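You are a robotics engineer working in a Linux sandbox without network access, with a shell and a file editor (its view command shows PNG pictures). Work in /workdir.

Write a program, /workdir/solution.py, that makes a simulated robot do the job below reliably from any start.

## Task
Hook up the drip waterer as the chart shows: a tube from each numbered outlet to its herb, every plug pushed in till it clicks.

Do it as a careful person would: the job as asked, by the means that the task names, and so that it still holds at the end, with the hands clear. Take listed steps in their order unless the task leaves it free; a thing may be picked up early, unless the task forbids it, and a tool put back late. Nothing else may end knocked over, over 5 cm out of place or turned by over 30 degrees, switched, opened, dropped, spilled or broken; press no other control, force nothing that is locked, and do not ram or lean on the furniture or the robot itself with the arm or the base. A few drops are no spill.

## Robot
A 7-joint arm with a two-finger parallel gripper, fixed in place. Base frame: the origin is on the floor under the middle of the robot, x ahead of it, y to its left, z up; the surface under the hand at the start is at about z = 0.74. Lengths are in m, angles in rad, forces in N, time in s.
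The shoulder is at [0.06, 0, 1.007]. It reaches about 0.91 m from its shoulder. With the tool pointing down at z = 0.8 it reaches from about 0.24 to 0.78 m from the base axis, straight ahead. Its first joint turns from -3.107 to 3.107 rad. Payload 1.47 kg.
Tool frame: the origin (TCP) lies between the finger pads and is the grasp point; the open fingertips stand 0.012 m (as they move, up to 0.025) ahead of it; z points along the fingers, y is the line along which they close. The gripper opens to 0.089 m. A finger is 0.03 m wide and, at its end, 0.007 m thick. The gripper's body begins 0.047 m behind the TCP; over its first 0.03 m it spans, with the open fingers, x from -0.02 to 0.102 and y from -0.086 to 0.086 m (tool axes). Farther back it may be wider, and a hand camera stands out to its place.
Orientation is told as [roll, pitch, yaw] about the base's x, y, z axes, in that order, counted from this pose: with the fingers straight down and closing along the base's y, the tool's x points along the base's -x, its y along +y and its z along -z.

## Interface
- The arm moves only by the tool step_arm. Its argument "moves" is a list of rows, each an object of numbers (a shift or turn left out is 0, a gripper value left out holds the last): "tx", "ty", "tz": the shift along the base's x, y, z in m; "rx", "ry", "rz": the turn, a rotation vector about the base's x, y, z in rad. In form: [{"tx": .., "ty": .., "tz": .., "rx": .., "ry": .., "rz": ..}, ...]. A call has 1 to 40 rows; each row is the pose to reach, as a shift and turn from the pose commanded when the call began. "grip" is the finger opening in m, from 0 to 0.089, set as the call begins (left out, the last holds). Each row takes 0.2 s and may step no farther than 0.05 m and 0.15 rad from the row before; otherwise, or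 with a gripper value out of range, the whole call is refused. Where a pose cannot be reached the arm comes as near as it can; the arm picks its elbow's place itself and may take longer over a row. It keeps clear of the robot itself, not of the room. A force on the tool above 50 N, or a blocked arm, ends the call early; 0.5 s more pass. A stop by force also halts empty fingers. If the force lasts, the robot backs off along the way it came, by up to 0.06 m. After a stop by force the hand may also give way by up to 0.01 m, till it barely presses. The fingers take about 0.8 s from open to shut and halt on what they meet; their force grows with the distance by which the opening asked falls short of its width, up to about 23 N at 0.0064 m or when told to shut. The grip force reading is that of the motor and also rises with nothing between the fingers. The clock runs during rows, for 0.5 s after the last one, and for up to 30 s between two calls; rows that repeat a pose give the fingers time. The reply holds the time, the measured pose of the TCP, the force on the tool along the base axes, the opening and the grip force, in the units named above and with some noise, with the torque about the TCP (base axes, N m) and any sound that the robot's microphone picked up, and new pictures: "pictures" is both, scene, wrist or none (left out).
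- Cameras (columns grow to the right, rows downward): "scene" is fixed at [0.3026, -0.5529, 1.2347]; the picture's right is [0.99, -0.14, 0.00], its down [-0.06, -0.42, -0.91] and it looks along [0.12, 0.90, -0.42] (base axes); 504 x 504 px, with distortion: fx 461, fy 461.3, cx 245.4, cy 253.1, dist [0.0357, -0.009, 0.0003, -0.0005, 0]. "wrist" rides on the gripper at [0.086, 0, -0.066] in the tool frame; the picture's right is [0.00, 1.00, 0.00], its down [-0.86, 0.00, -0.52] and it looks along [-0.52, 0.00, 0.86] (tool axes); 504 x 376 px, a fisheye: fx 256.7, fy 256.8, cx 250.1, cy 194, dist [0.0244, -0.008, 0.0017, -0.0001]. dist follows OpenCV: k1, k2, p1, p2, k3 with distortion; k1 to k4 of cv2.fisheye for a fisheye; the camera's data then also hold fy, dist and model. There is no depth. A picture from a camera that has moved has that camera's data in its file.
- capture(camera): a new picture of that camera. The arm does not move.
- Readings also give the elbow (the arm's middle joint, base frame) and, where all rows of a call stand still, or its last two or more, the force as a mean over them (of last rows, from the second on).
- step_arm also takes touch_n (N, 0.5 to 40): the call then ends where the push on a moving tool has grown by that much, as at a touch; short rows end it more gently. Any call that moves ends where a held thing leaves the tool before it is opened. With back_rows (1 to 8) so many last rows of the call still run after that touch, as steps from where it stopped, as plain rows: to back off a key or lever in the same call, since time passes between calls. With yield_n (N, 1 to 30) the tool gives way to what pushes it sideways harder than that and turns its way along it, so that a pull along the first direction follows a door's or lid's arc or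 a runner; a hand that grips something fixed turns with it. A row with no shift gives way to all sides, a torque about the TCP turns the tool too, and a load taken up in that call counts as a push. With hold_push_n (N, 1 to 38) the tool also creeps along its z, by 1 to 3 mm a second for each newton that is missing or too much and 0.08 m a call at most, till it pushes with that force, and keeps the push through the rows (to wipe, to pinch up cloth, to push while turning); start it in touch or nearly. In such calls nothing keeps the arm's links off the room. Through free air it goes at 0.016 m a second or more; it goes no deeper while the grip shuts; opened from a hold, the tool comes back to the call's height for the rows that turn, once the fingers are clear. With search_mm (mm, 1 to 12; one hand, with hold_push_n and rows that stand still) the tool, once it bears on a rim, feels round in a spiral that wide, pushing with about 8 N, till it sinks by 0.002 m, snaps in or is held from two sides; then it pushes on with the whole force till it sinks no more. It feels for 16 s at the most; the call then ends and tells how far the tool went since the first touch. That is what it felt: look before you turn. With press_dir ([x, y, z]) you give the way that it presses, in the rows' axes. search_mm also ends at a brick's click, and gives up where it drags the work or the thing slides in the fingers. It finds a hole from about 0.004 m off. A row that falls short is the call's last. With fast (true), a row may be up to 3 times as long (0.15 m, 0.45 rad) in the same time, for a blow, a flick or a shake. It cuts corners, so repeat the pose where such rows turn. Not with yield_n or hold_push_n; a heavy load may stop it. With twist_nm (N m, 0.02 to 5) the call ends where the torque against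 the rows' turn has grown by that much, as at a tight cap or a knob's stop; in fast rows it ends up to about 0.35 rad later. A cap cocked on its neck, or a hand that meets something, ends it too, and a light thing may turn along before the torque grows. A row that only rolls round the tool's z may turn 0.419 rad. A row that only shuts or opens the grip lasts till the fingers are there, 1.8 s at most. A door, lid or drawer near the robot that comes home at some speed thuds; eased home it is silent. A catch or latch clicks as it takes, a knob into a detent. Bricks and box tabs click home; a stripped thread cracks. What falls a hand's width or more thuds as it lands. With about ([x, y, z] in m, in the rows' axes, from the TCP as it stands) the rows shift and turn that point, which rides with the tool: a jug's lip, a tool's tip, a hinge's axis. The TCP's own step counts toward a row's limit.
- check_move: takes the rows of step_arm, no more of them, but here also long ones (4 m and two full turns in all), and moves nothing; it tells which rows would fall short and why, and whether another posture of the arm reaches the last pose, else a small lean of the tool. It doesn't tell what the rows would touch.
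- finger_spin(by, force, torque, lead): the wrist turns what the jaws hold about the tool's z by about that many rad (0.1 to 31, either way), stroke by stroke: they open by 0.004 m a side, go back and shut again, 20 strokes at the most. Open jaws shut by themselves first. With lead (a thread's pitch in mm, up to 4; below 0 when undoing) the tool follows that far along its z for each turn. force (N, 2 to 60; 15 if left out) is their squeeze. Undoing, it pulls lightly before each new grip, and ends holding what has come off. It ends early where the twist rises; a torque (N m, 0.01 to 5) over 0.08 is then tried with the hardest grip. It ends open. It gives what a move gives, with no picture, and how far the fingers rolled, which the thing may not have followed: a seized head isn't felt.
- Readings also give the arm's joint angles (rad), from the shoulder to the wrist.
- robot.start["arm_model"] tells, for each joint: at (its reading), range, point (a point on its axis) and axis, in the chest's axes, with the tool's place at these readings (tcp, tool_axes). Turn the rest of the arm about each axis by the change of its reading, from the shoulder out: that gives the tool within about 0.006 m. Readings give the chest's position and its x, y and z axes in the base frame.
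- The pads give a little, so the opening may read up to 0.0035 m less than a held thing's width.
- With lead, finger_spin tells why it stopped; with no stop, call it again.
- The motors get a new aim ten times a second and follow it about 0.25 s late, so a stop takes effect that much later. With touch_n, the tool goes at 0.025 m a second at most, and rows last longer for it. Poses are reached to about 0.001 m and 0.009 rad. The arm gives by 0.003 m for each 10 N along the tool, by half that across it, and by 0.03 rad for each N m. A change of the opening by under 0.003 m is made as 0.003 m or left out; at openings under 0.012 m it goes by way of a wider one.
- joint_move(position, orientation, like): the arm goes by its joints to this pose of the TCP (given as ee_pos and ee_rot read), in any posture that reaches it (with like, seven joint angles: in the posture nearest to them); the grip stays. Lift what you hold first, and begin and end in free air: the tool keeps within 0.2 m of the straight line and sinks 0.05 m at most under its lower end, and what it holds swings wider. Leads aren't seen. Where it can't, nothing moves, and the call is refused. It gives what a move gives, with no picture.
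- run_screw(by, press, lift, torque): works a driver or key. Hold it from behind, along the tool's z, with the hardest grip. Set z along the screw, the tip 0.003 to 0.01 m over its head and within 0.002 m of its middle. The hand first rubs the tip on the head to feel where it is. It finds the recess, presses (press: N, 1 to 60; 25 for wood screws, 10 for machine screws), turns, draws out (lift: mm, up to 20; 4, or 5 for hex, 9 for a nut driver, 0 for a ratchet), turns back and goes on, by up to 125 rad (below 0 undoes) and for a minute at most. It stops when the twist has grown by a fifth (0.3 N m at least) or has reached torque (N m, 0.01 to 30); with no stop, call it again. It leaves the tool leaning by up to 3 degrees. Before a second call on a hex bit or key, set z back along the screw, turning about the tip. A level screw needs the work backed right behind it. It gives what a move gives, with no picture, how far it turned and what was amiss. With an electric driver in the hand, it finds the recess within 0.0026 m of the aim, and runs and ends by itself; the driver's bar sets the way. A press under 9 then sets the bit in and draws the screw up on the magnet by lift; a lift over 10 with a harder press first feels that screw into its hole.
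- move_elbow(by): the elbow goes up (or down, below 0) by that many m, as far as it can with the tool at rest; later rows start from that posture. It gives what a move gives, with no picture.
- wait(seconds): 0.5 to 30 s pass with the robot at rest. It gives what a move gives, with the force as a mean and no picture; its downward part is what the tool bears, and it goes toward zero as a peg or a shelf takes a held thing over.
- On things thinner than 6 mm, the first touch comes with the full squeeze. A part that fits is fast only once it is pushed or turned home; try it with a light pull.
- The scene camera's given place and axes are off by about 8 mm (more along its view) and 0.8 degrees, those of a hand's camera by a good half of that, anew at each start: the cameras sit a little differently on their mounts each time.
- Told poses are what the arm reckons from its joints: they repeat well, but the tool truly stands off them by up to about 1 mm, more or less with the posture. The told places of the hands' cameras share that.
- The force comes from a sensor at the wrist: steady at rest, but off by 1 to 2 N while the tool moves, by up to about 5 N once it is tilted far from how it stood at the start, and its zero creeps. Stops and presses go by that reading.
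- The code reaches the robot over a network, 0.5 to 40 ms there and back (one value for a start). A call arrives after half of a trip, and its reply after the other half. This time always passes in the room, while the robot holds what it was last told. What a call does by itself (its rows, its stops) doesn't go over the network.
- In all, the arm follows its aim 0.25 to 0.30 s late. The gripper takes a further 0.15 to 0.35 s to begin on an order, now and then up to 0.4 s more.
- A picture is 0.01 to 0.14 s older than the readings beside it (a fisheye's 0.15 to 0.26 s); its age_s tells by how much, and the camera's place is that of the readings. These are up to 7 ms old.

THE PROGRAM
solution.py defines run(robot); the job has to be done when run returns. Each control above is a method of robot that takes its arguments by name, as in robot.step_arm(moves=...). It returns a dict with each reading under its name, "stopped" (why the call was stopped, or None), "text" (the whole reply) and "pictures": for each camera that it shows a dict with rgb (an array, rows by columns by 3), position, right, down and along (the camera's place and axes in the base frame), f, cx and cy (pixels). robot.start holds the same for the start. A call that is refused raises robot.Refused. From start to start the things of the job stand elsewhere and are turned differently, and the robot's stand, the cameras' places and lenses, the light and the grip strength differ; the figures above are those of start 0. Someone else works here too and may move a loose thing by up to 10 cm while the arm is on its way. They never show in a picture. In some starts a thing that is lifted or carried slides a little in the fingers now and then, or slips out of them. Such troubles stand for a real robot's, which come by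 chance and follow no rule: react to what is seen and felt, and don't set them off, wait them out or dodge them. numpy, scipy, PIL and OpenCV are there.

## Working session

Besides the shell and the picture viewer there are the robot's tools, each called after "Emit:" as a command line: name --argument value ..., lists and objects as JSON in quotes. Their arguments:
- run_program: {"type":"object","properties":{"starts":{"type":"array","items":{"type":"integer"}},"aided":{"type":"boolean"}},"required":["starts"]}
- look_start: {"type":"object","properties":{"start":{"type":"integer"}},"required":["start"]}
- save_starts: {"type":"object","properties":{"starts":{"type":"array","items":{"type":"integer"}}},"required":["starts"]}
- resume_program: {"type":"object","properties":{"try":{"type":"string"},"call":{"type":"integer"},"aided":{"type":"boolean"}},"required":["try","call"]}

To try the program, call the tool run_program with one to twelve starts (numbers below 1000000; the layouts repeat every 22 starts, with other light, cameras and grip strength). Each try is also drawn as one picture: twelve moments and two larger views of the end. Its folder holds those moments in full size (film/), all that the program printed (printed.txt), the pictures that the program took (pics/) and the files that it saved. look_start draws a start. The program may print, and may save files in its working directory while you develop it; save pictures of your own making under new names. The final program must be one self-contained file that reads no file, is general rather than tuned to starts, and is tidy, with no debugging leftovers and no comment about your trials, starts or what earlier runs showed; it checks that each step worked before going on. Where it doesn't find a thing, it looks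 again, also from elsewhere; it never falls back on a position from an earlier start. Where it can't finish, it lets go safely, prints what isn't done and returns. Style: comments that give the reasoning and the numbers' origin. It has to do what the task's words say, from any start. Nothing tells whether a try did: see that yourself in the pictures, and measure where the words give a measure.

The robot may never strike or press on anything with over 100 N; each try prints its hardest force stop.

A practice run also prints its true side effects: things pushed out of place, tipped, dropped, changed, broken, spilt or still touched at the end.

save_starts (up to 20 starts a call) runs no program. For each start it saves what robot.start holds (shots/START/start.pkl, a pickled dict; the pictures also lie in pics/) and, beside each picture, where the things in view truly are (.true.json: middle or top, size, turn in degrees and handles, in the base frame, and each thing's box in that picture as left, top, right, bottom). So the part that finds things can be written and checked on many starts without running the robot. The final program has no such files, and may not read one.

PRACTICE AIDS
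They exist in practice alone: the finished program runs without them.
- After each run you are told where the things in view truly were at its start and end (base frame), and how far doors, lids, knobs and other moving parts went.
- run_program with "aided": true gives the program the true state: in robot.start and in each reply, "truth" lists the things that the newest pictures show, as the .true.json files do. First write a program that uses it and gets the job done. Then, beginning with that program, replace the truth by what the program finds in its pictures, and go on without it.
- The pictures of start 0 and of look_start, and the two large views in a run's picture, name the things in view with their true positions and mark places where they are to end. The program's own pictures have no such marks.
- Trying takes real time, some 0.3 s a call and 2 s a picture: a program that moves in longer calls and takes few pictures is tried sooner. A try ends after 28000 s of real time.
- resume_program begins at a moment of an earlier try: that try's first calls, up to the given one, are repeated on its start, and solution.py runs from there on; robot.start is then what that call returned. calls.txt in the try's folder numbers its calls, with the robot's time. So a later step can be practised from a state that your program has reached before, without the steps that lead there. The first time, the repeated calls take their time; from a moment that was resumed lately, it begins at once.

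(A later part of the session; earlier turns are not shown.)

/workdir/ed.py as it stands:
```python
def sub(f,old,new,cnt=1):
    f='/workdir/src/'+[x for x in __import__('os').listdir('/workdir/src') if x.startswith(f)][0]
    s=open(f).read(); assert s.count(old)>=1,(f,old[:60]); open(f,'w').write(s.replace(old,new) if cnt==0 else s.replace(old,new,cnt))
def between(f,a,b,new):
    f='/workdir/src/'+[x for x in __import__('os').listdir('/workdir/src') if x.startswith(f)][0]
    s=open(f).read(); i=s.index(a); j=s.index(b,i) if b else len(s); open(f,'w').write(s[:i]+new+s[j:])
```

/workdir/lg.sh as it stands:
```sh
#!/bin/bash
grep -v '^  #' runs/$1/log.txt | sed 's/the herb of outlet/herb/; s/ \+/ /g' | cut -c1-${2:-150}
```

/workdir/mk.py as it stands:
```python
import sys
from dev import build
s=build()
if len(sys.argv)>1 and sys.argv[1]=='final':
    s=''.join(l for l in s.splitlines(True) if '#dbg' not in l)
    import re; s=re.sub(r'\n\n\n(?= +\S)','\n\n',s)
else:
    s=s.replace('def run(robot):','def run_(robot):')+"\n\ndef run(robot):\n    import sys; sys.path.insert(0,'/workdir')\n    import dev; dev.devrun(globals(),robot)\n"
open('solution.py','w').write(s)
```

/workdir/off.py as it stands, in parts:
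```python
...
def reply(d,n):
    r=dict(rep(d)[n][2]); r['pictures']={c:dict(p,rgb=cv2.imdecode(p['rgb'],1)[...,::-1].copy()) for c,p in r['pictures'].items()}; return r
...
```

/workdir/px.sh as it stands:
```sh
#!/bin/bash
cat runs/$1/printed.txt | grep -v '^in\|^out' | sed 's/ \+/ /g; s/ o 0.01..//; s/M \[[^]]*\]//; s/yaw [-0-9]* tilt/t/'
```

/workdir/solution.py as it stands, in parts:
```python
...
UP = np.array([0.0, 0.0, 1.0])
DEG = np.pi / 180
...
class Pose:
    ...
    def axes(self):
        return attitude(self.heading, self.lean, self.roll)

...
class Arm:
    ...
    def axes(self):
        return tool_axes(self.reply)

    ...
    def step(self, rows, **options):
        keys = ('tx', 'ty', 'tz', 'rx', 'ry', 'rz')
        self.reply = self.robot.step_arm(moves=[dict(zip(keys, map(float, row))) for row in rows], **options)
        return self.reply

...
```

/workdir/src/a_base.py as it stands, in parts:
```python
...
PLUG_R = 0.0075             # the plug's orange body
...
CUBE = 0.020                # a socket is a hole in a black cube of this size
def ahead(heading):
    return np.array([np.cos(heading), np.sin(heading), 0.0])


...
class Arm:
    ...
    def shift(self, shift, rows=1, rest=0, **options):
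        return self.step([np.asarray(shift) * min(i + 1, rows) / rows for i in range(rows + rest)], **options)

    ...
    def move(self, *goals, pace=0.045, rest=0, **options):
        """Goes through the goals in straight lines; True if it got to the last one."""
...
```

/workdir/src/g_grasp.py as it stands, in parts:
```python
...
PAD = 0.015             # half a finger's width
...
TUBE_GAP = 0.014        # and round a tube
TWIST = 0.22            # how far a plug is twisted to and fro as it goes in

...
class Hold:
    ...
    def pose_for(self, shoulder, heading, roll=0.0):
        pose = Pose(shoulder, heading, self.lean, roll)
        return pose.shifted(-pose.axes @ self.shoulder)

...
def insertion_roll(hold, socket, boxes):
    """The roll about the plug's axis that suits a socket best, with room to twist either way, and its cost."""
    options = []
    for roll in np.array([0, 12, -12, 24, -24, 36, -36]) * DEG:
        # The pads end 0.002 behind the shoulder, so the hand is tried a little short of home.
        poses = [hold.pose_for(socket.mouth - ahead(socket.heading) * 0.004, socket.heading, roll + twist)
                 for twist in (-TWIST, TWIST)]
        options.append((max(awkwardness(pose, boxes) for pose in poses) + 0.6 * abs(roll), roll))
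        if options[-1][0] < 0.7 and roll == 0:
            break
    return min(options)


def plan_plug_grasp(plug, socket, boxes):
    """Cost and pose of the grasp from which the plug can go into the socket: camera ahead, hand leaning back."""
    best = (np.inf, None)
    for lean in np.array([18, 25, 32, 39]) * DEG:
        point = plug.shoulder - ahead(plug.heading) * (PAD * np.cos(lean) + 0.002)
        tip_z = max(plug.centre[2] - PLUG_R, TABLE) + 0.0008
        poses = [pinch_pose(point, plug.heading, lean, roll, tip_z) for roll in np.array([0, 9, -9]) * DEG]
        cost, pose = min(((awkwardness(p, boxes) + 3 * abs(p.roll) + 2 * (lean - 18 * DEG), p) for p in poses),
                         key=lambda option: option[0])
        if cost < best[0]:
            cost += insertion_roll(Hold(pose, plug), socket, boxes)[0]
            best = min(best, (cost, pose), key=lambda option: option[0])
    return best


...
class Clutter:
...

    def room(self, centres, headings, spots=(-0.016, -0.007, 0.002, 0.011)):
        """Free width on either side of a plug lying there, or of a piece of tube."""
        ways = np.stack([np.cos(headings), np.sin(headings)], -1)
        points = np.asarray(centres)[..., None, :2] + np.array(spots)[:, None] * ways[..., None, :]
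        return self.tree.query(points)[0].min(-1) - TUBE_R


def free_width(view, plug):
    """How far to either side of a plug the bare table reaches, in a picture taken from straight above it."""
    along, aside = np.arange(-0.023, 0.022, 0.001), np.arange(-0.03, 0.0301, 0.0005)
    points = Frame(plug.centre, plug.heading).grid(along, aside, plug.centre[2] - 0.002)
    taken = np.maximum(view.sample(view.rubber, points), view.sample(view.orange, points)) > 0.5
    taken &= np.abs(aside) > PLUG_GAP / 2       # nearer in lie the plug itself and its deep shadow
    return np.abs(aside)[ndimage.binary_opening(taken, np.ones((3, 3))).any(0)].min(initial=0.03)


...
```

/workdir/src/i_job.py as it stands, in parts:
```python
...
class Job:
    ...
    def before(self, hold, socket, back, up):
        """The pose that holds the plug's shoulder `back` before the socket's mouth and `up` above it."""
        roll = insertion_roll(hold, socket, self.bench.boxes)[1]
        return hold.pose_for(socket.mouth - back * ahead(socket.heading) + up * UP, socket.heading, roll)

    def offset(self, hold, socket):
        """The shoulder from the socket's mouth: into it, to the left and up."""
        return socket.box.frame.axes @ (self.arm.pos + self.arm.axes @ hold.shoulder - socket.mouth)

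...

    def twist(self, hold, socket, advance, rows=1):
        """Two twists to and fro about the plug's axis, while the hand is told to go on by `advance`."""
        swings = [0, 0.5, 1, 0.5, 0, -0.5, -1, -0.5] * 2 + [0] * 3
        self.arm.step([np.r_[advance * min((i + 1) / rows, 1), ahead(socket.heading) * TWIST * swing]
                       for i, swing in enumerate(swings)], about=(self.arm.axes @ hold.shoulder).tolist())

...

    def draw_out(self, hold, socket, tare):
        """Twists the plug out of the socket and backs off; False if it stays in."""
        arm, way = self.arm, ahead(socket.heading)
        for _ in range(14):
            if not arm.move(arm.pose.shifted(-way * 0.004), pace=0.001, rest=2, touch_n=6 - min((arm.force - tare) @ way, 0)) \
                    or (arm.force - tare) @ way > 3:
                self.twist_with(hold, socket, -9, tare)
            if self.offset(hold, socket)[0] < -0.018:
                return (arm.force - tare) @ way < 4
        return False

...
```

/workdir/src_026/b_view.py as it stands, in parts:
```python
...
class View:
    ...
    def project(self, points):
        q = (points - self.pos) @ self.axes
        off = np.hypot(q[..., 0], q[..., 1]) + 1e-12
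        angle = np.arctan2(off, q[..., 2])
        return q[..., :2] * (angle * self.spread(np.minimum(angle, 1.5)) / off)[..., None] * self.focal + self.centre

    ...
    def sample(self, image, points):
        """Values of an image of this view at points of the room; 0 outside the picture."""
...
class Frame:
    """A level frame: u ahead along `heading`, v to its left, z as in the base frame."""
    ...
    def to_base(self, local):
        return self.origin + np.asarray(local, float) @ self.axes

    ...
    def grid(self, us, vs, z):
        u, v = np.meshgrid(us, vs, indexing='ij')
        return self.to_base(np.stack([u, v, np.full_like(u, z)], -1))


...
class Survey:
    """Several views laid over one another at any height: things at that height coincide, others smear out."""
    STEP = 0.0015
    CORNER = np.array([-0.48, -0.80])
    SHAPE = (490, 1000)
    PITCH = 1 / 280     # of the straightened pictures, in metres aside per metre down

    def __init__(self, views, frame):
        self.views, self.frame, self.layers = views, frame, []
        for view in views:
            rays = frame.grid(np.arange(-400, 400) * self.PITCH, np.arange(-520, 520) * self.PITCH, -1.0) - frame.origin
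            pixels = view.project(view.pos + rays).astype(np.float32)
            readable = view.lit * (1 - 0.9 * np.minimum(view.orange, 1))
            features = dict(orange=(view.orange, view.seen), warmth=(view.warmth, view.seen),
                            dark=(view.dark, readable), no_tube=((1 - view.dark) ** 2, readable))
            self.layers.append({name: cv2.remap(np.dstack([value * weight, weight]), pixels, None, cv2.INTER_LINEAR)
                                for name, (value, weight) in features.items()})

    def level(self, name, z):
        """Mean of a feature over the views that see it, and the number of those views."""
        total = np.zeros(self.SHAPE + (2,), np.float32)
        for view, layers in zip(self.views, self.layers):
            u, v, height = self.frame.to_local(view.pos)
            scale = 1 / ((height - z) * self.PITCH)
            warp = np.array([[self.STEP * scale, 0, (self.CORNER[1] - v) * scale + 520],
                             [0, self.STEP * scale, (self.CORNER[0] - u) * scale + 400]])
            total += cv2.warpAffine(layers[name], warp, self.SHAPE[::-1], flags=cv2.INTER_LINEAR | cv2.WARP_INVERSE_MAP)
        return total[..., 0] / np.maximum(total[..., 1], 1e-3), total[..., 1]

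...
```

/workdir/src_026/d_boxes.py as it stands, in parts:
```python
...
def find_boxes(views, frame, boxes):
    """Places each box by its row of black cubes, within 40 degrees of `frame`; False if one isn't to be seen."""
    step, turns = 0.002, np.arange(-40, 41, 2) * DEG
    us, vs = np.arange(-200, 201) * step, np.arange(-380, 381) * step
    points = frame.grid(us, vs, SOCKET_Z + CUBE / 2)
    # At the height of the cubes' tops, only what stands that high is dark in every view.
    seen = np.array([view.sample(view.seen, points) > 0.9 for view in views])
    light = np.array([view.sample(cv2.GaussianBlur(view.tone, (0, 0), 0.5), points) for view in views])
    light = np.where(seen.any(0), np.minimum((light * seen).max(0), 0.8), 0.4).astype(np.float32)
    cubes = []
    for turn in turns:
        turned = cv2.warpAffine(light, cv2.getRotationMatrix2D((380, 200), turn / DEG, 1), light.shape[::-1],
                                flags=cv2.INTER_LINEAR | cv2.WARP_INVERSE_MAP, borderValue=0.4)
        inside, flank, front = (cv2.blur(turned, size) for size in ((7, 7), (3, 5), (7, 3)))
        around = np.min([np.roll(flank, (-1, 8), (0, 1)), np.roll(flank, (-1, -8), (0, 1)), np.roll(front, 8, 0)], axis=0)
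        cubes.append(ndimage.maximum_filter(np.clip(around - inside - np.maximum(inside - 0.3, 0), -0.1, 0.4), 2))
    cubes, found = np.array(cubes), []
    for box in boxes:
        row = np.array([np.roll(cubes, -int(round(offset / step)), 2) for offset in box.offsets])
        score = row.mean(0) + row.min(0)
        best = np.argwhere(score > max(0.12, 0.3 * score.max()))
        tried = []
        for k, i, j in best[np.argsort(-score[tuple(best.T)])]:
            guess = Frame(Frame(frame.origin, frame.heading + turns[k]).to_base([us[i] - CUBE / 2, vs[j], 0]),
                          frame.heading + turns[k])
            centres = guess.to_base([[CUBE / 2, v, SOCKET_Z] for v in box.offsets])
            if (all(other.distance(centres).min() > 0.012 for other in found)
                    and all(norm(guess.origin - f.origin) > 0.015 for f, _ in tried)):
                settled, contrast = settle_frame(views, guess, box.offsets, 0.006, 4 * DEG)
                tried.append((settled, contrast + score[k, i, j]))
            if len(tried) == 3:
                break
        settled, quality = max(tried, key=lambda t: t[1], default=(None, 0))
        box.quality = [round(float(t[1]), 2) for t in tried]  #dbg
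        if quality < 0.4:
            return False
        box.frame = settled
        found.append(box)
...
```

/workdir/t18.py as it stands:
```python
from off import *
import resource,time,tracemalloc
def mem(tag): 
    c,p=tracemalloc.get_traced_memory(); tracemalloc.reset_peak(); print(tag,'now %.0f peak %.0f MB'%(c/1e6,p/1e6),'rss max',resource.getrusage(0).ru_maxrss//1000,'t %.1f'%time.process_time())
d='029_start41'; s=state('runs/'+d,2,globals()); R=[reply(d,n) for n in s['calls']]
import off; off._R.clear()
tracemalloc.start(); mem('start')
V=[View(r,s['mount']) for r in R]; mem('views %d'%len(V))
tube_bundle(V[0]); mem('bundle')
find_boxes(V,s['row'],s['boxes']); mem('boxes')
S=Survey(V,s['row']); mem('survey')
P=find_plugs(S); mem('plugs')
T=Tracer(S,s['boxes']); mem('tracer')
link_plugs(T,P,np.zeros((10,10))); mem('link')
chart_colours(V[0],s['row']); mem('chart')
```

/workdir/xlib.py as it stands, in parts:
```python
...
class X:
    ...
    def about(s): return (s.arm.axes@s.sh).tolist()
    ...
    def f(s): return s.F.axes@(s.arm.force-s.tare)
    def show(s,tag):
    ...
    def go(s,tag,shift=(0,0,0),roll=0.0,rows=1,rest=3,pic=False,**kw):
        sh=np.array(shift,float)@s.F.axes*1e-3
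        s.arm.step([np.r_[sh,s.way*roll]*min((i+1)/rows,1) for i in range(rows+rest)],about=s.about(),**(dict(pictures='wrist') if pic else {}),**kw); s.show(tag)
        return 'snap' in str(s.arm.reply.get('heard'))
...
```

```bash
cd /workdir && ./px.sh 033_start41 | head -16
```

```text
start d [-15.9 0.1 0.2] F [-0. -0.1 -0.1]  box [0. 0.] yaw -180 plug [-17. -0. -0.] t 91 
tw d [-5.5 0.1 0.4] F [-2.3 1.9 0.2]  box [0. 0.] yaw -180 plug [-7. -0. 1.] t 91 
tw d [-3.1 0.1 1. ] F [-1.8 1. -0.2]  box [0. 0.] yaw -180 plug [-6. -0. -0.] t 92 
tw d [-2.8 0.3 0.7] F [-4. 0. 0.7]  box [0. 0.] yaw -180 plug [-5. 1. -0.] t 91 
tw d [-1.8 0.5 0.6] F [-5.2 -0.2 1.4]  box [0. 0.] yaw -180 plug [-4. 1. -0.] t 92 
tw d [-0.4 0.9 0.3] F [-4.6 -0.2 0.7]  box [ 1. -0.] yaw 180 plug [-3. 1. -0.] t 92 
tw d [3. 1.1 1.1] F [-1.8 1.7 0.1]  box [ 1. -0.] yaw 180 plug [-2. 1. -0.] t 92 
tw d [2.9 1.1 0.5] F [-4.7 0.6 1.3]  box [ 1. -0.] yaw 180 plug [-2. 1. -0.] t 92 
tw d [4.1 1.2 0.6] F [-6.4 1.2 0.6]  box [ 2. -0.] yaw 180 plug [-1. 1. -0.] t 93 
tw d [5.5 1.2 0.7] F [-6.6 1.6 0.7]  box [ 3. -0.] yaw 180 plug [ 1. 2. -0.] t 92 
tw d [6.7 1.5 0.6] F [-5.9 1.1 0.1]  box [ 4. -0.] yaw 179 plug [ 2. 2. -0.] t 92 
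tw d [9.1 1.8 0.5] F [-6.2 1.6 -0. ]  box [ 6. -0.] yaw 179 plug [ 5. 2. -0.] t 92 
tw d [11.1 2.1 0.7] F [-6.5 1.5 0.3]  box [ 8. -0.] yaw 179 plug [ 7. 2. -0.] t 92 
tw d [12.8 2.2 0.6] F [-6.9 1.5 0.7]  box [10. -0.] yaw 179 plug [ 9. 2. -0.] t 92 
tw d [15. 2.5 0.7] F [-6.5 1.9 0.7]  box [12. -0.] yaw 179 plug [11. 3. -0.] t 92 
pull d [15. 2.5 0.8] F [-4.4 1.9 1.3]  
```

```bash
cd /workdir && grep -n 'n35\|n3[0-9]' runs/033_start41/log.txt | cut -c1-20 | tr '\n' ' '; cat > x1.py <<'E'
def run(robot):
    x=X(robot,'029_start41',114); arm=x.arm
    x.p0=x.p0-x.way*0.016-x.way*0.0055; x.tare=np.array([0,-.7,.3]); x.mt=np.array([0.03,-0.01,0.0])
    def rot(tag,yaw,pitch,fwd=0):
        r=np.r_[x.way*fwd*1e-3,(UP*yaw-x.F.axes[1]*pitch)*DEG]
        arm.step([r*.33,r*.66,r,r,r],about=x.about(),pictures='wrist'); x.show(tag)
        return 'snap' in str(arm.reply.get('heard'))
    for yaw,pitch in ((-2,0),(-2,0),(-2,0),(0,2),(0,2),(0,-6),(0,-2)):
        if rot('y%d p%d'%(yaw,pitch),yaw,pitch,np.clip((6.5+x.f()[0])*.5,-1,1.5)): print('SNAP'); break
    for k in range(8):
        x.go('pull',(-2,0,0),rest=2,pic=k%2==1)
E
python mk.py && cat xlib.py x1.py >> solution.py
```

```text
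7:  #7 step n35 {'ab 8:  #8 step n35 {'ab 9:  #9 step n35 {'ab 10:  #10 step n35 {' 11:  #11 step n35 {' 12:  #12 step n35 {' 13:  #13 step n35 {' 14:  #14 step n35 {' 15:  #15 step n35 {' 16:  #16 step n35 {' 17:  #17 step n35 {' 18:  #18 step n35 {' 19:  #19 step n35 {' 20:  #20 step n35 {' 
```

```bash
cd /workdir && wc -l runs/033_start41/calls.txt; tail -2 runs/033_start41/calls.txt
```

```text
146 runs/033_start41/calls.txt
145 516.8 s step_arm
146 518.0 s step_arm
```

Emit:
resume_program --try "033_start41" --call 129 --aided true

```text
start 41: the program ran to its end; ended at 486 s after 15 calls; force stops 0; side effects: drip tube a is still touched; picture: runs/034_start41/film.png
truly, at the start (base frame, m): drip tube middle [0.253, -0.198, 0.743]; tube plug middle [0.551, -0.205, 0.747], turned -92.0 degrees; tube plug middle [-0.046, -0.191, 0.747], turned 89.0 degrees; drip tube middle [0.353, -0.234, 0.743]; tube plug middle [0.651, -0.212, 0.747], turned -86.0 degrees; tube plug middle [0.055, -0.255, 0.747], turned 95.0 degrees; drip tube middle [0.205, -0.29, 0.743]; tube plug middle [0.503, -0.269, 0.747], turned -86.0 degrees; tube plug middle [-0.092, -0.312, 0.747], turned 95.0 degrees; drip tube middle [0.324, -0.308, 0.743]; tube plug middle [0.622, -0.3, 0.747], turned -89.0 degrees; tube plug middle [0.026, -0.317, 0.747], turned 92.0 degrees; drip tube middle [0.268, -0.348, 0.743]; tube plug middle [0.567, -0.343, 0.747], turned -89.0 degrees; tube plug middle [-0.03, -0.354, 0.747], turned 91.0 degrees; drip waterer middle [0.349, -0.537, 0.816], turned -180.0 degrees
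truly, at the end (base frame, m): drip tube middle [0.253, -0.198, 0.743]; tube plug middle [0.551, -0.205, 0.747], turned -91.0 degrees; tube plug middle [-0.046, -0.191, 0.747], turned 89.0 degrees; drip tube middle [0.353, -0.228, 0.743]; tube plug middle [0.651, -0.212, 0.748], turned -86.0 degrees; tube plug middle [0.054, -0.232, 0.748], turned 91.0 degrees; drip tube middle [0.137, -0.29, 0.771]; tube plug middle [0.307, -0.429, 0.802], turned -174.0 degrees; tube plug middle [-0.055, -0.405, 0.801], turned 165.0 degrees; drip tube middle [0.234, -0.295, 0.771]; tube plug middle [0.388, -0.429, 0.802], turned 172.0 degrees; tube plug middle [0.054, -0.422, 0.801], turned 164.0 degrees; drip tube middle [0.268, -0.348, 0.743]; tube plug middle [0.567, -0.343, 0.747], turned -89.0 degrees; tube plug middle [-0.03, -0.354, 0.747], turned 91.0 degrees; drip waterer middle [0.347, -0.533, 0.816], turned -180.0 degrees
y-2 p0     d [ 5.5 -0.1  0. ] F [-5.   1.4  0.6] M [0.   0.11 0.11] o 0.0144  box [0. 0.] yaw 179 plug [ 4.  0. -0.] yaw 179 tilt 90  
y-2 p0     d [ 5.4 -0.1  0.3] F [-6.9  0.3  1.3] M [0.05 0.12 0.18] o 0.0148  box [0. 0.] yaw 179 plug [ 4.  1. -0.] yaw 178 tilt 90  
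y-2 p0     d [ 5.3 -0.4  0.3] F [-6.7  0.3  1.8] M [-0.    0.05  0.34] o 0.0148  box [0. 0.] yaw 179 plug [ 4.  1. -0.] yaw 176 tilt 90  
y0 p2      d [ 5.3 -0.2  0.3] F [-6.9  0.5  1.6] M [-0.01  0.16  0.2 ] o 0.0148  box [0. 0.] yaw 179 plug [ 4.  1. -0.] yaw -179 tilt 91  
y0 p2      d [ 5.4 -0.3  0.9] F [-5.7  0.7  2.7] M [-0.03  0.3   0.2 ] o 0.0148  box [0. 0.] yaw 179 plug [ 4.  1. -1.] yaw -177 tilt 92  
y0 p-6     d [ 5.3 -0.2  0.1] F [-6.6  0.4  1.7] M [-0.01  0.07  0.23] o 0.0148  box [0. 0.] yaw 179 plug [ 4.  1. -0.] yaw 172 tilt 89  
y0 p-2     d [ 5.5 -0.  -0.6] F [-6.6  0.5  0.1] M [ 0.06 -0.08  0.29] o 0.0148  box [0. 0.] yaw 179 plug [ 4.  1. -0.] yaw 171 tilt 88  
pull       d [ 5.5  0.  -0.5] F [-2.3  2.1 -1.9] M [ 0.03 -0.04  0.24] o 0.0148   
pull       d [ 5.4  0.  -0.6] F [ 0.6  2.8 -2.9] M [ 0.03 -0.01  0.22] o 0.0148  box [0. 0.] yaw 179 plug [ 4.  1. -0.] yaw 171 tilt 89  
pull       d [ 5.  -0.7 -0.5] F [ 4.1  3.6 -3.8] M [-0.01  0.04  0.26] o 0.0148   
pull       d [ 3.6 -2.  -0.2] F [ 5.8  2.3 -4.1] M [-0.   -0.04  0.32] o 0.0148  box [-1. -1.] yaw 180 plug [ 2. -1. -0.] yaw 172 tilt 89  
pull       d [ 2.  -2.7 -0.3] F [ 6.1  1.4 -4.4] M [-0.03 -0.06  0.35] o 0.0148   
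pull       d [ 0.3 -3.2 -0.5] F [ 6.4  0.2 -4.1] M [-0.01 -0.1   0.41] o 0.0148  box [-4. -1.] yaw -180 plug [-1. -2. -0.] yaw 172 tilt 89  
pull       d [-1.1 -3.4 -0.2] F [ 6.4  0.  -4. ] M [ 0.01 -0.08  0.39] o 0.0148   
pull       d [-3.6 -3.7 -0.2] F [ 6.4  0.1 -3.7] M [-0.   -0.07  0.38] o 0.0148  box [-8. -2.] yaw -180 plug [-5. -2. -0.] yaw 172 tilt 89
```

```bash
cd /workdir && cat > x1.py <<'E'
def wave(amp,step,rows=36):
    q=int(round(amp/step)); one=list(np.r_[0:q,q:-q:-1,-q:0]*step); out=one*max(1,rows//len(one))
    return out+[0]*3
def run(robot):
    x=X(robot,'029_start41',114); arm=x.arm
    x.go('start',pic=True)
    def tw(tag,shift,w,pic):
        sh=np.array(shift,float)@x.F.axes*1e-3
        arm.step([np.r_[sh*min(1,(i+1)/8),x.way*a] for i,a in enumerate(w)],about=x.about(),**(dict(pictures='wrist') if pic else {})); x.show(tag)
        return 'snap' in str(arm.reply.get('heard'))
    def rot(tag,yaw,pitch,fwd=0):
        r=np.r_[x.way*fwd*1e-3,(UP*yaw-x.F.axes[1]*pitch)*DEG]
        arm.step([r*.33,r*.66,r,r,r],about=x.about(),pictures='wrist'); x.show(tag)
        return 'snap' in str(arm.reply.get('heard'))
    for k in range(12):
        f=x.f()
        if f[0]<-3: break
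        x.go('in',(2,0,0),rest=2)
    for k in range(9):
        f=x.f()
        if tw('tw',(np.clip((6+.4*k+f[0])*.5,-1,2),f[1]*.1,f[2]*.1),wave(.16,.04,32),True): print('SNAP'); return
    for yaw,pitch in ((2,0),(-4,0),(-2,0),(-2,0),(2,2),(0,2),(0,-6),(0,-2)):
        if rot('y%d p%d'%(yaw,pitch),yaw,pitch,np.clip((6.5+x.f()[0])*.5,-1,1.5)): print('SNAP'); break
E
python mk.py && cat xlib.py x1.py >> solution.py; sed -i 's/; s\/M \\\[\[^\]\]\*\\\]\/\///' px.sh; cat px.sh
```

```text
#!/bin/bash
cat runs/$1/printed.txt | grep -v '^in\|^out' | sed 's/ \+/ /g; s/ o 0.01..//; s/yaw [-0-9]* tilt/t/'
```

Emit:
resume_program --try "029_start41" --call 114 --aided true

```text
start 41: the program ran to its end; ended at 458 s after 14 calls; force stops 0; side effects: drip waterer is still touched; drip tube a is still touched; picture: runs/035_start41/film.png
truly, at the start (base frame, m): drip tube middle [0.253, -0.198, 0.743]; tube plug middle [0.551, -0.205, 0.747], turned -92.0 degrees; tube plug middle [-0.046, -0.191, 0.747], turned 89.0 degrees; drip tube middle [0.353, -0.234, 0.743]; tube plug middle [0.651, -0.212, 0.747], turned -86.0 degrees; tube plug middle [0.055, -0.255, 0.747], turned 95.0 degrees; drip tube middle [0.205, -0.29, 0.743]; tube plug middle [0.503, -0.269, 0.747], turned -86.0 degrees; tube plug middle [-0.092, -0.312, 0.747], turned 95.0 degrees; drip tube middle [0.324, -0.308, 0.743]; tube plug middle [0.622, -0.3, 0.747], turned -89.0 degrees; tube plug middle [0.026, -0.317, 0.747], turned 92.0 degrees; drip tube middle [0.268, -0.348, 0.743]; tube plug middle [0.567, -0.343, 0.747], turned -89.0 degrees; tube plug middle [-0.03, -0.354, 0.747], turned 91.0 degrees; drip waterer middle [0.349, -0.537, 0.816], turned -180.0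 degrees
truly, at the end (base frame, m): drip tube middle [0.253, -0.198, 0.743]; tube plug middle [0.551, -0.205, 0.747], turned -91.0 degrees; tube plug middle [-0.046, -0.191, 0.747], turned 89.0 degrees; drip tube middle [0.353, -0.228, 0.743]; tube plug middle [0.651, -0.212, 0.748], turned -86.0 degrees; tube plug middle [0.054, -0.233, 0.748], turned 92.0 degrees; drip tube middle [0.138, -0.292, 0.771]; tube plug middle [0.309, -0.434, 0.802], turned -175.0 degrees; tube plug middle [-0.055, -0.405, 0.801], turned 165.0 degrees; drip tube middle [0.232, -0.296, 0.769]; tube plug middle [0.389, -0.434, 0.801], turned -171.0 degrees; tube plug middle [0.054, -0.422, 0.801], turned 164.0 degrees; drip tube middle [0.268, -0.348, 0.743]; tube plug middle [0.567, -0.343, 0.747], turned -89.0 degrees; tube plug middle [-0.03, -0.354, 0.747], turned 91.0 degrees; drip waterer middle [0.349, -0.538, 0.816], turned 180.0 degrees
start      d [-15.9   0.1   0.2] F [-0.  -0.1 -0.1] M [-0.01 -0.01 -0.01] o 0.0148  box [0. 0.] yaw -180 plug [-17.  -0.  -0.] yaw -177 tilt 91  
in         d [-13.7   0.6   0.2] F [-0.2 -0.3 -0. ] M [ 0.01 -0.06  0.01] o 0.0148   
in         d [-11.7  -0.1   0. ] F [-0.2 -0.2  0.3] M [ 0.01 -0.02  0.01] o 0.0148   
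in         d [-9.6  0.3  0.3] F [-0.7 -0.4  0.7] M [0.01 0.01 0.01] o 0.0148   
in         d [-8.7  0.2  0.7] F [-2.8 -0.3  0.9] M [-0.   -0.01 -0.01] o 0.0148   
in         d [-8.2  0.   0.4] F [-4.6 -0.4  1.3] M [-0.01 -0.05  0.  ] o 0.0148   
tw         d [-5.4  0.1  0.4] F [-2.8  1.1  0.2] M [-0.02 -0.04 -0.01] o 0.0148  box [0. 0.] yaw -180 plug [-7. -0. -0.] yaw -176 tilt 91  
tw         d [-4.5  0.3  0.2] F [-4.9  0.6  0.8] M [-0.02 -0.03  0.02] o 0.0148  box [0. 0.] yaw -180 plug [-6. -0. -0.] yaw -176 tilt 92  
tw         d [-2.6  0.1  0.9] F [-2.8  1.7 -0. ] M [-0.03 -0.03  0.01] o 0.0148  box [0. 0.] yaw -180 plug [-5. -0. -0.] yaw -176 tilt 91  
tw         d [-1.3  0.3  1. ] F [-4.8  0.2  0.8] M [-0.03 -0.03 -0.  ] o 0.0144  box [0. 0.] yaw -180 plug [-5. -0. -0.] yaw -175 tilt 92  
tw         d [-0.7  0.1  1. ] F [-4.7  0.2  0.5] M [-0.   -0.04  0.02] o 0.0144  box [0. 0.] yaw -180 plug [-5.  1. -0.] yaw -174 tilt 92  
tw         d [0.9 0.6 0.9] F [-5.5  0.4  1. ] M [-0.06  0.01 -0.01] o 0.0144  box [ 1. -0.] yaw 180 plug [-3.  1. -0.] yaw -173 tilt 92  
tw         d [2.3 0.7 0.7] F [-5.2  1.   1.1] M [0.   0.07 0.01] o 0.0144  box [ 1. -0.] yaw 180 plug [-1.  1. -0.] yaw -173 tilt 92  
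tw         d [3.8 1.  0.7] F [-5.4  0.5  1.3] M [-0.01  0.06  0.01] o 0.0144  box [ 1. -0.] yaw 180 plug [ 0.  1. -0.] yaw -171 tilt 93 snap 
SNAP
```

```bash
cd /workdir && cat > x1.py <<'E'
def wave(amp,step,rows=36):
    q=int(round(amp/step)); one=list(np.r_[0:q,q:-q:-1,-q:0]*step); out=one*max(1,rows//len(one))
    return out+[0]*3
def run(robot):
    x=X(robot,'029_start42',37); arm=x.arm
    x.go('start',pic=True)
    def tw(tag,shift,w,pic):
        sh=np.array(shift,float)@x.F.axes*1e-3
        arm.step([np.r_[sh*min(1,(i+1)/8),x.way*a] for i,a in enumerate(w)],about=x.about(),**(dict(pictures='wrist') if pic else {})); x.show(tag)
        return 'snap' in str(arm.reply.get('heard'))
    for k in range(12):
        f=x.f()
        if f[0]<-3: break
        x.go('in',(2,0,0),rest=2,pic=k>2)
    for k in range(12):
        f=x.f()
        if tw('tw',(np.clip((6.5+.5*k+f[0])*.5,-1,2),f[1]*.2,f[2]*.2),wave(.16,.04,32),True): print('SNAP'); return
E
python mk.py && cat xlib.py x1.py >> solution.py; ./lg.sh 029_start42 | head -14
```

```text
mount [ 0.0004 0.0041 0.001 0.0031 -0.0023 0.0047]
stock 1 views 11 hid 1 [(51, 9, ''), (33, 39, ''), (36, 28, ''), (38, 9, ''), (39, 50, '')] boxes [[-1, -5], [9, -302], [5, 235]]
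== next herb 3 [-0.087 0.326 0.746] 85 0.0
close 0.86 [0.1 2.9 1.6] z 7.9 turn -1 pitch 2
free 0.03 lean 39 roll 0 stretch 0.62
touch [ 0.1 0.2 -0.9] True
grip 0.0143
in hand 0.57 -1.5 0.4
cube 0.16 [0. 1.]
cube 0.31 [ 1.4 -0.6]
felt 4.4
felt -3.0
felt -3.0
enter [-8.2 1.1 -1.6] [-4.8 0.4 -0.4]
```

Emit:
resume_program --try "029_start42" --call 37 --aided true

```text
start 42: the program ran to its end; ended at 193 s after 13 calls; force stops 0; side effects: drip tube a is still touched; picture: runs/036_start42/film.png
truly, at the start (base frame, m): drip tube middle [0.344, 0.207, 0.743]; tube plug middle [0.33, 0.505, 0.747], turned 2.0 degrees; tube plug middle [0.358, -0.091, 0.747], turned -177.0 degrees; drip tube middle [0.377, 0.308, 0.744]; tube plug middle [0.369, 0.606, 0.747], turned 2.0 degrees; tube plug middle [0.383, 0.009, 0.747], turned -179.0 degrees; drip tube middle [0.461, 0.402, 0.745]; tube plug middle [0.519, 0.694, 0.748], turned -23.0 degrees; tube plug middle [0.4, 0.11, 0.748], turned -173.0 degrees; drip tube middle [0.471, 0.23, 0.743]; tube plug middle [0.454, 0.528, 0.747], turned 2.0 degrees; tube plug middle [0.484, -0.068, 0.747], turned -178.0 degrees; drip tube middle [0.471, 0.311, 0.748]; tube plug middle [0.454, 0.602, 0.748], turned 13.0 degrees; tube plug middle [0.381, 0.036, 0.758], turned 143.0 degrees
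truly, at the end (base frame, m): drip tube middle [0.344, 0.207, 0.743]; tube plug middle [0.33, 0.505, 0.747], turned 2.0 degrees; tube plug middle [0.358, -0.091, 0.747], turned -177.0 degrees; drip tube middle [0.377, 0.308, 0.743]; tube plug middle [0.369, 0.606, 0.748], turned 1.0 degrees; tube plug middle [0.384, 0.009, 0.748], turned 178.0 degrees; drip tube middle [0.456, 0.433, 0.76]; tube plug middle [0.588, 0.656, 0.801], turned -89.0 degrees; tube plug middle [0.412, 0.142, 0.748], turned 178.0 degrees; drip tube middle [0.47, 0.23, 0.743]; tube plug middle [0.441, 0.527, 0.748], turned 10.0 degrees; tube plug middle [0.484, -0.068, 0.748], turned -177.0 degrees; drip tube middle [0.43, 0.325, 0.75]; tube plug middle [0.453, 0.621, 0.748], turned -11.0 degrees; tube plug middle [0.378, 0.037, 0.757], turned 157.0 degrees; short herb box middle [0.681, 0.606, 0.826], turned -85.0 degrees
start      d [-16.   -0.    0.1] F [ 0. -0.  0.] M [-0.    0.    0.02] o 0.0143  box [0. 0.] yaw -85 plug [-17.   2.  -1.] yaw -89 tilt 93  
in         d [-14.1   0.3   0.3] F [ 0.   0.2 -0.3] M [ 0.02 -0.04 -0.01] o 0.0143   
in         d [-12.    0.2   0.4] F [-0.3  0.1 -0.4] M [ 0.03 -0.11 -0.03] o 0.0143   
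in         d [-11.1   0.2   0.4] F [-1.9 -1.1  0.4] M [ 0.02 -0.05  0.  ] o 0.0143   
in         d [-10.3   0.5   0.2] F [-4.  -1.7  0.4] M [ 0.02 -0.04  0.01] o 0.0143  box [0. 0.] yaw -85 plug [-11.   2.  -1.] yaw -89 tilt 93  
tw         d [-7.8  0.3  0.4] F [-3.4  0.2  0. ] M [ 0.02 -0.02  0.04] o 0.0143  box [0. 0.] yaw -85 plug [-9.  2. -1.] yaw -90 tilt 93  
tw         d [-6.8  0.4  0.2] F [-5.  -0.9  0.9] M [ 0.04 -0.06  0.05] o 0.0143  box [0. 0.] yaw -85 plug [-8.  2. -1.] yaw -90 tilt 93  
tw         d [-6.2  0.2  0.6] F [-6.5 -1.9  0.9] M [0.06 0.   0.08] o 0.0143  box [0. 0.] yaw -85 plug [-7.  2. -1.] yaw -89 tilt 93  
tw         d [-5.7  0.2  0.7] F [-6.  -1.5  1.1] M [-0.   -0.01  0.07] o 0.0143  box [0. 0.] yaw -85 plug [-7.  2. -1.] yaw -89 tilt 93  
tw         d [-5.   0.2  0.6] F [-7.7 -2.   1.4] M [0.   0.02 0.1 ] o 0.0143  box [0. 0.] yaw -85 plug [-6.  2. -1.] yaw -88 tilt 92  
tw         d [-4.1  0.1  0.7] F [-6.5 -0.4  0. ] M [ 0.01 -0.05  0.04] o 0.0143  box [0. 0.] yaw -85 plug [-5.  2. -1.] yaw -88 tilt 93  
tw         d [-2.5  0.3  0.8] F [-5.6 -0.4  0.1] M [ 0.02 -0.    0.12] o 0.0143  box [0. 0.] yaw -85 plug [-4.  2. -1.] yaw -88 tilt 93  
tw         d [-0.9  0.5  0.6] F [-7.2 -0.9  0.6] M [ 0.03 -0.01  0.06] o 0.0143  box [0. 0.] yaw -85 plug [-2.  2. -1.] yaw -89 tilt 93 snap 
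SNAP
```

```bash
cd /workdir && python - <<'E'
from ed import *
sub('g',"TWIST = 0.22 ","TWIST = 0.16 ")
between('g',"    best = (np.inf, None)\n    for lean in","        tip_z = max(plug.centre[2] - PLUG_R","""    best = (np.inf, None)
    for lean in np.array([15, 20, 26, 32, 39]) * DEG:
        # The plug may slide back by 0.003 under the push, and the pads must not reach the cube before it is home.
        # The more they lean, the less of the body they cover, and the higher their front corner passes.
        point = plug.shoulder - ahead(plug.heading) * (PAD * np.cos(lean) + 0.007 - 0.006 * lean)
""")
sub('g',"2 * (lean - 18 * DEG)","2 * (lean - 15 * DEG)")
sub('g',"""        # The pads end 0.002 behind the shoulder, so the hand is tried a little short of home.
        poses = [hold.pose_for(socket.mouth - ahead(socket.heading) * 0.004,""","""        # The pads end close to the cube by design, so the hand is tried a little short of home.
        poses = [hold.pose_for(socket.mouth - ahead(socket.heading) * 0.002,""")
sub('g',"spots=(-0.016, -0.007, 0.002, 0.011)","spots=(-0.019, -0.01, -0.001, 0.009)")
sub('g',"np.arange(-0.023, 0.022, 0.001)","np.arange(-0.025, 0.02, 0.001)")
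between('i',"    def twist(self","    def draw_out(self",'''    def twist(self, hold, socket, advance, rows=8):
        """Two twists to and fro about the plug's axis, while the hand is told to go on by `advance`.

        They are slow, 0.04 rad a row: in quicker ones the arm strays from the axis and shakes the box along.
        """
        swings = np.r_[np.tile(np.r_[1:4, 4:-4:-1, -4:1] / 4, 2), 0, 0]
        self.arm.step([np.r_[advance * min((i + 1) / rows, 1), ahead(socket.heading) * TWIST * swing]
                       for i, swing in enumerate(swings)], about=(self.arm.axes @ hold.shoulder).tolist())

    def twist_with(self, hold, socket, push, tare):
        """Twists under a push along the socket (a pull if below 0), giving way to what presses sideways."""
        way, force = ahead(socket.heading), self.arm.force - tare
        # The arm gives about 0.0005 per newton along the plug, less than half of that across it.
        self.twist(hold, socket, way * np.clip((push + force @ way) * 0.0005, -0.005, 0.0022)
                   + (force - (force @ way) * way) * 0.0002)
        say('twist', (self.offset(hold, socket) * 1000).round(1), (socket.box.frame.axes @ (self.arm.force - tare)).round(1), self.arm.reply.get('heard'))  #dbg

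    def push_home(self, hold, socket):
        """Pushes the plug in with a to-and-fro twist; True at the click, else it is drawn out again.

        Pushed straight, the fit takes about 17 N, and a box may slide at half of that. A twist uses the fit's
        friction up sideways, so that the plug creeps home under about 8 N.
        """
        arm, way = self.arm, ahead(socket.heading)
        if not arm.move(*(self.before(hold, socket, back, up) for back, up in ((0.008, 0.017), (0.016, 0.017), (0.016, 0.0))),
                        pace=0.005, rest=2):
            return False
        tare = arm.force
        self.twist(hold, socket, way * 0.012, 20)
        say('enter', (self.offset(hold, socket) * 1000).round(1), (socket.box.frame.axes @ (arm.force - tare)).round(1))  #dbg
        for k in range(20):
            self.twist_with(hold, socket, min(7.5 + 0.6 * k, 15), tare)
            if any(word in str(arm.reply.get('heard')) for word in ('snap', 'click')):
                arm.shift(way * ((arm.force - tare) @ way) * 0.0004, rest=1)
                return True
            depth = self.offset(hold, socket)[0]
            if arm.opening < 0.011 or k and depth < -0.009:     # a stem that has missed the hole stays that far short
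                break
            if depth > 0.007:       # the box is sliding; without a twist, the fit holds well enough to draw it back
                arm.shift(-way * (depth + 0.01), 10, rest=1)
                say('ratchet', (self.offset(hold, socket) * 1000).round(1), (socket.box.frame.axes @ (arm.force - tare)).round(1))  #dbg
                arm.shift(way * ((arm.force - tare) @ way + 4) * 0.0005, 4, rest=2)
        self.draw_out(hold, socket, tare)
        return False

''')
# memory
between('d',"    cubes = []\n    for turn in turns:","        tried = []","""    spots = {box: [] for box in boxes}
    for turn in turns:
        turned = cv2.warpAffine(light, cv2.getRotationMatrix2D((380, 200), turn / DEG, 1), light.shape[::-1],
                                flags=cv2.INTER_LINEAR | cv2.WARP_INVERSE_MAP, borderValue=0.4)
        inside, flank, front = (cv2.blur(turned, size) for size in ((7, 7), (3, 5), (7, 3)))
        around = np.min([np.roll(flank, (-1, 8), (0, 1)), np.roll(flank, (-1, -8), (0, 1)), np.roll(front, 8, 0)], axis=0)
        cubes = ndimage.maximum_filter(np.clip(around - inside - np.maximum(inside - 0.3, 0), -0.1, 0.4), 2)
        for box in boxes:
            row = np.array([np.roll(cubes, -int(round(offset / step)), 1) for offset in box.offsets])
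            score = row.mean(0) + row.min(0)
            peaks = np.argwhere((score > 0.12) & (score == cv2.dilate(score, np.ones((5, 5)))))
            spots[box] += [(score[i, j], turn, us[i], vs[j]) for i, j in peaks]
    found = []
    for box in boxes:
""")
between('d',"        for k, i, j in best[","            centres = guess","""        for score, turn, u, v in sorted(spots[box], reverse=True)[:3000]:
            guess = Frame(Frame(frame.origin, frame.heading + turn).to_base([u - CUBE / 2, v, 0]), frame.heading + turn)
""")
sub('d',"contrast + score[k, i, j]","contrast + score")
between('d',"    seen = np.array([view.sample(view.seen, points) > 0.9","    spots = {box","""    light = np.full(points.shape[:2], -1, np.float32)
    for view in views:
        tone, seen = np.moveaxis(view.sample(np.dstack([cv2.GaussianBlur(view.tone, (0, 0), 0.5), view.seen]), points), -1, 0)
        light = np.where(seen > 0.9, np.maximum(light, np.minimum(tone, 0.8)), light)
    light[light < 0] = 0.4
""")
sub('b',"""            self.layers.append({name: cv2.remap(np.dstack([value * weight, weight]), pixels, None, cv2.INTER_LINEAR)
                                for name, (value, weight) in features.items()})""","""            self.layers.append({name: cv2.remap(np.rint(np.dstack([value * weight, weight]) * self.UNIT).astype(np.uint8),
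                                                pixels, None, cv2.INTER_LINEAR) for name, (value, weight) in features.items()})""")
sub('b',"""in metres aside per metre down
""","""in metres aside per metre down
    UNIT = 160          # they are kept in bytes, to save memory
""")
sub('b',"return total[..., 0] / np.maximum(total[..., 1], 1e-3), total[..., 1]","return total[..., 0] / np.maximum(total[..., 1], 0.1), total[..., 1] / self.UNIT")
sub('b',"""            rays = frame.grid(np.arange(-400, 400) * self.PITCH, np.arange(-520, 520) * self.PITCH, -1.0) - frame.origin
            pixels = view.project(view.pos + rays).astype(np.float32)
""","""            # Rays are projected on a grid four times as coarse as the straightened picture.
            rays = frame.grid((np.arange(-400, 400, 4) + 1.5) * self.PITCH, (np.arange(-520, 520, 4) + 1.5) * self.PITCH, -1.0)
            pixels = cv2.resize(view.project(view.pos + rays - frame.origin).astype(np.float32), None, fx=4, fy=4)
""")
E
python t18.py
```

```text
start now 0 peak 0 MB rss max 158 t 0.7
views 6 now 50 peak 62 MB rss max 185 t 0.9
bundle now 50 peak 72 MB rss max 201 t 1.0
boxes now 50 peak 85 MB rss max 215 t 2.6
survey now 90 peak 101 MB rss max 234 t 2.8
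plugs now 90 peak 133 MB rss max 278 t 4.7
tracer now 119 peak 166 MB rss max 314 t 6.0
link now 119 peak 125 MB rss max 314 t 11.7
chart now 119 peak 148 MB rss max 314 t 11.9
```

```bash
cd /workdir && for s in 36 42; do echo == $s; ./lg.sh 029_start$s 170 | grep -v '^twist\|^cube\|^felt\|^in hand\|^touch\|^grip\|^enter\|^free\|^close'; done
```

```text
== 36
mount [-0.0014 0.0002 -0.0043 0.0048 0.0005 0.0005]
stock 1 views 6 hid 0 [(38, 145, ''), (27, 65, ''), (35, 118, ''), (32, 150, ''), (36, 65, '')] boxes [[-3, -3], [22, -315], [29, 255]]
== next herb 4 [-0.185 -0.305 0.747] -94 0.0
stock 2 views 6 hid 0 [(43, 178, 'S'), (42, 264, ''), (44, 250, ''), (32, 178, ''), (37, 221, '')] boxes [[-3, -3], [21, -315], [30, 255]]
== next outlet 4 [-0.168 0.068 0.746] 83 0.0
stock 3 views 11 hid 1 [(42, 198, 'SS'), (36, 151, ''), (32, 153, ''), (51, 40, ''), (69, 40, '')] boxes [[-2, -3], [22, -314], [29, 254]]
== next herb 3 [-0.077 0.345 0.747] 99 0.0
stock 4 views 11 hid 1 [(40, 205, 'SS'), (29, 80, 'S'), (25, 49, ''), (49, 47, ''), (71, 47, '')] boxes [[-2, -3], [22, -315], [29, 256]]
== next outlet 3 [-0.027 -0.205 0.746] -86 1.0
rearrange 0 [(3.24, -0.018), (4.2, 41), (4.2, 45), (4.33, 52), (5.89, 10), (6.29, 37)]
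by top [-0.0406 0.0071 0. ] -13
stock 5 views 11 hid 1 [(44, 201, 'SS'), (32, 96, 'S'), (27, 94, ''), (51, 72, ''), (69, 72, '')] boxes [[-2, -4], [22, -315], [29, 257]]
== next outlet 3 [-0.072 -0.198 0.746] -102 0.0
stock 6 views 11 hid 1 [(71, 118, 'SS'), (40, 216, 'SS'), (28, 86, ''), (44, 91, ''), (70, 86, '')] boxes [[3, -3], [21, -315], [29, 256]]
== next herb 2 [-0.043 -0.379 0.747] -98 0.0
SETBACK a plug did not click into herb 2
stock 7 views 11 hid 1 [(80, 125, 'SS'), (44, 210, 'SS'), (48, 36, ''), (27, 81, ''), (72, 36, '')] boxes [[3, -3], [35, -314], [30, 257]]
== next herb 2 [-0.252 -0.435 0.746] -67 0.0
stock 8 views 11 hid 1 [(110, 127, 'SS'), (45, 211, 'SS'), (48, 44, 'S'), (29, 88, ''), (69, 44, '')] boxes [[3, -3], [35, -314], [30, 257]]
== next outlet 2 [-0.08 0.041 0.747] 78 1.0
rearrange 0 [(0.64, 0.018), (0.65, 0.0), (1.68, 5), (4.52, 19), (4.79, 14), (5.52, 25), (5.88, 31), (5.98, 38)]
by top [-0.0391 0.0083 0. ] 13
stock 9 views 11 hid 1 [(73, 137, 'SS'), (44, 211, 'SS'), (47, 22, 'S'), (27, 69, ''), (65, 22, '')] boxes [[3, -3], [35, -315], [29, 256]]
== next outlet 2 [-0.081 0.04 0.747] 74 1.0
rearrange 0 [(0.62, 0.0), (1.56, 22), (1.59, 24), (1.96, 31), (2.31, 38), (2.86, 0.018), (4.5, 7), (4.78, 10)]
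SETBACK a plug could not be picked out
stock 10 views 11 hid 1 [(73, 173, 'SS'), (42, 208, 'SS'), (47, 81, 'S'), (28, 94, ''), (64, 81, '')] boxes [[3, -3], [35, -314], [29, 257]]
== next outlet 2 [-0.081 0.04 0.747] 74 1.0
rearrange 1 [(0.63, 0.0), (2.88, 0.018), (3.81, 7), (4.97, 19), (5.04, 11), (5.74, 25), (6.13, 32), (6.16, 39)]
SETBACK a plug could not be picked out
stock 11 views 11 hid 1 [(80, 185, 'SS'), (45, 217, 'SS'), (45, 87, 'S'), (27, 63, ''), (66, 63, '')] boxes [[3, -3], [35, -314], [29, 257]]
== next outlet 2 [-0.082 0.041 0.747] 74 1.0
rearrange 2 [(3.34, 5), (3.44, 0.0), (3.69, 0.018), (4.75, 14), (5.05, 19), (5.35, 24), (5.93, 40), (6.05, 31)]
SETBACK a plug could not be picked out
stock 12 views 11 hid 1 [(110, 154, 'SS'), (42, 210, 'SS'), (47, 76, 'S'), (26, 74, ''), (67, 74, '')] boxes [[3, -3], [35, -314], [29, 256]]
== next outlet 2 [-0.081 0.041 0.747] 74 1.0
rearrange 3 [(1.42, 0.0), (1.56, 5), (3.65, 0.018), (4.93, 12), (5.18, 20), (5.56, 25), (6.01, 34), (6.19, 38)]
by top [-0.0384 0.0111 0. ] 13
stock 13 views 11 hid 1 [(110, 121, 'SS'), (45, 209, 'SS'), (49, 76, 'S'), (28, 61, ''), (67, 61, '')] boxes [[3, -3], [35, -314], [30, 257]]
== next outlet 2 [-0.082 0.042 0.747] 73 1.0
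rearrange 0 [(0.6, 0.0), (1.54, 5), (2.78, 0.018), (4.88, 11), (4.97, 17), (5.69, 24), (6.03, 31), (6.14, 39)]
SETBACK a plug could not be picked out
stock 14 views 11 hid 1 [(110, 83, 'SS'), (46, 210, 'SS'), (46, 70, 'S'), (26, 64, ''), (63, 64, '')] boxes [[4, -3], [35, -314], [30, 256]]
== next outlet 2 [-0.082 0.042 0.747] 73 1.0
rearrange 1 [(0.65, 0.0), (1.54, 5), (1.58, 24), (1.59, 22), (1.94, 31), (2.29, 38), (2.83, 0.018), (4.94, 14)]
SETBACK a plug could not be picked out
== 42
mount [ 0.0004 0.0041 0.001 0.0031 -0.0023 0.0047]
stock 1 views 11 hid 1 [(51, 9, ''), (33, 39, ''), (36, 28, ''), (38, 9, ''), (39, 50, '')] boxes [[-1, -5], [9, -302], [5, 235]]
== next herb 3 [-0.087 0.326 0.746] 85 0.0
SETBACK something is in the way of a socket
stock 2 views 11 hid 0 [(36, 97, ''), (22, 23, ''), (22, 113, ''), (41, 23, ''), (42, 155, '')] boxes [[0, -5], [9, -302], [9, 236]]
== next herb 4 [-0.07 -0.434 0.746] -84 0.0
stock 3 views 6 hid 0 [(49, 143, 'S'), (26, 34, ''), (47, 143, ''), (45, 34, ''), (27, 214, '')] boxes [[0, -5], [9, -302], [9, 237]]
== next outlet 4 [-0.141 0.102 0.746] 85 0.15
stock 4 views 6 hid 0 [(63, 223, 'SS'), (28, 50, ''), (24, 275, ''), (52, 223, ''), (37, 50, '')] boxes [[0, -5], [9, -301], [9, 236]]
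== next herb 3 [-0.154 0.365 0.747] 87 0.0
SETBACK a plug did not click into herb 3
stock 5 views 6 hid 0 [(110, 224, 'SS'), (36, 57, ''), (33, 177, ''), (49, 224, ''), (42, 57, '')] boxes [[0, -6], [9, -302], [24, 246]]
== next herb 3 [-0.164 0.248 0.747] 78 0.0
SETBACK a plug could not be gripped where it lay
stock 6 views 6 hid 0 [(66, 235, 'SS'), (36, 68, ''), (34, 233, ''), (53, 212, ''), (43, 68, '')] boxes [[0, -5], [9, -302], [24, 246]]
== next herb 3 [-0.239 0.227 0.747] 97 0.0
SETBACK a plug could not be gripped where it lay
stock 7 views 6 hid 0 [(67, 244, 'SS'), (38, 70, ''), (36, 223, ''), (49, 244, ''), (46, 70, '')] boxes [[0, -5], [9, -302], [24, 246]]
== next herb 2 [-0.19 -0.34 0.747] -103 1.0
rearrange 0 [(2.42, 0.0), (2.72, -0.018), (2.73, 0.018), (3.64, 39), (3.69, 45), (3.77, 52), (3.88, 59), (5.18, 37), (6.36, 5), (6.98, 17), (7.01, 16), (7.09, 30)]
SETBACK a plug could not be picked out
stock 8 views 6 hid 0 [(61, 269, 'SS'), (35, 72, ''), (31, 245, ''), (51, 261, ''), (40, 72, '')] boxes [[0, -5], [9, -302], [24, 247]]
== next herb 2 [-0.19 -0.34 0.748] -103 1.0
rearrange 1 [(2.42, 0.0), (2.72, -0.018), (2.73, 0.018), (3.64, 39), (3.69, 45), (3.78, 52), (3.84, 59), (5.21, 37), (5.79, 3), (6.76, 26), (7.12, 21), (7.12, 10)]
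SETBACK a plug could not be picked out
```

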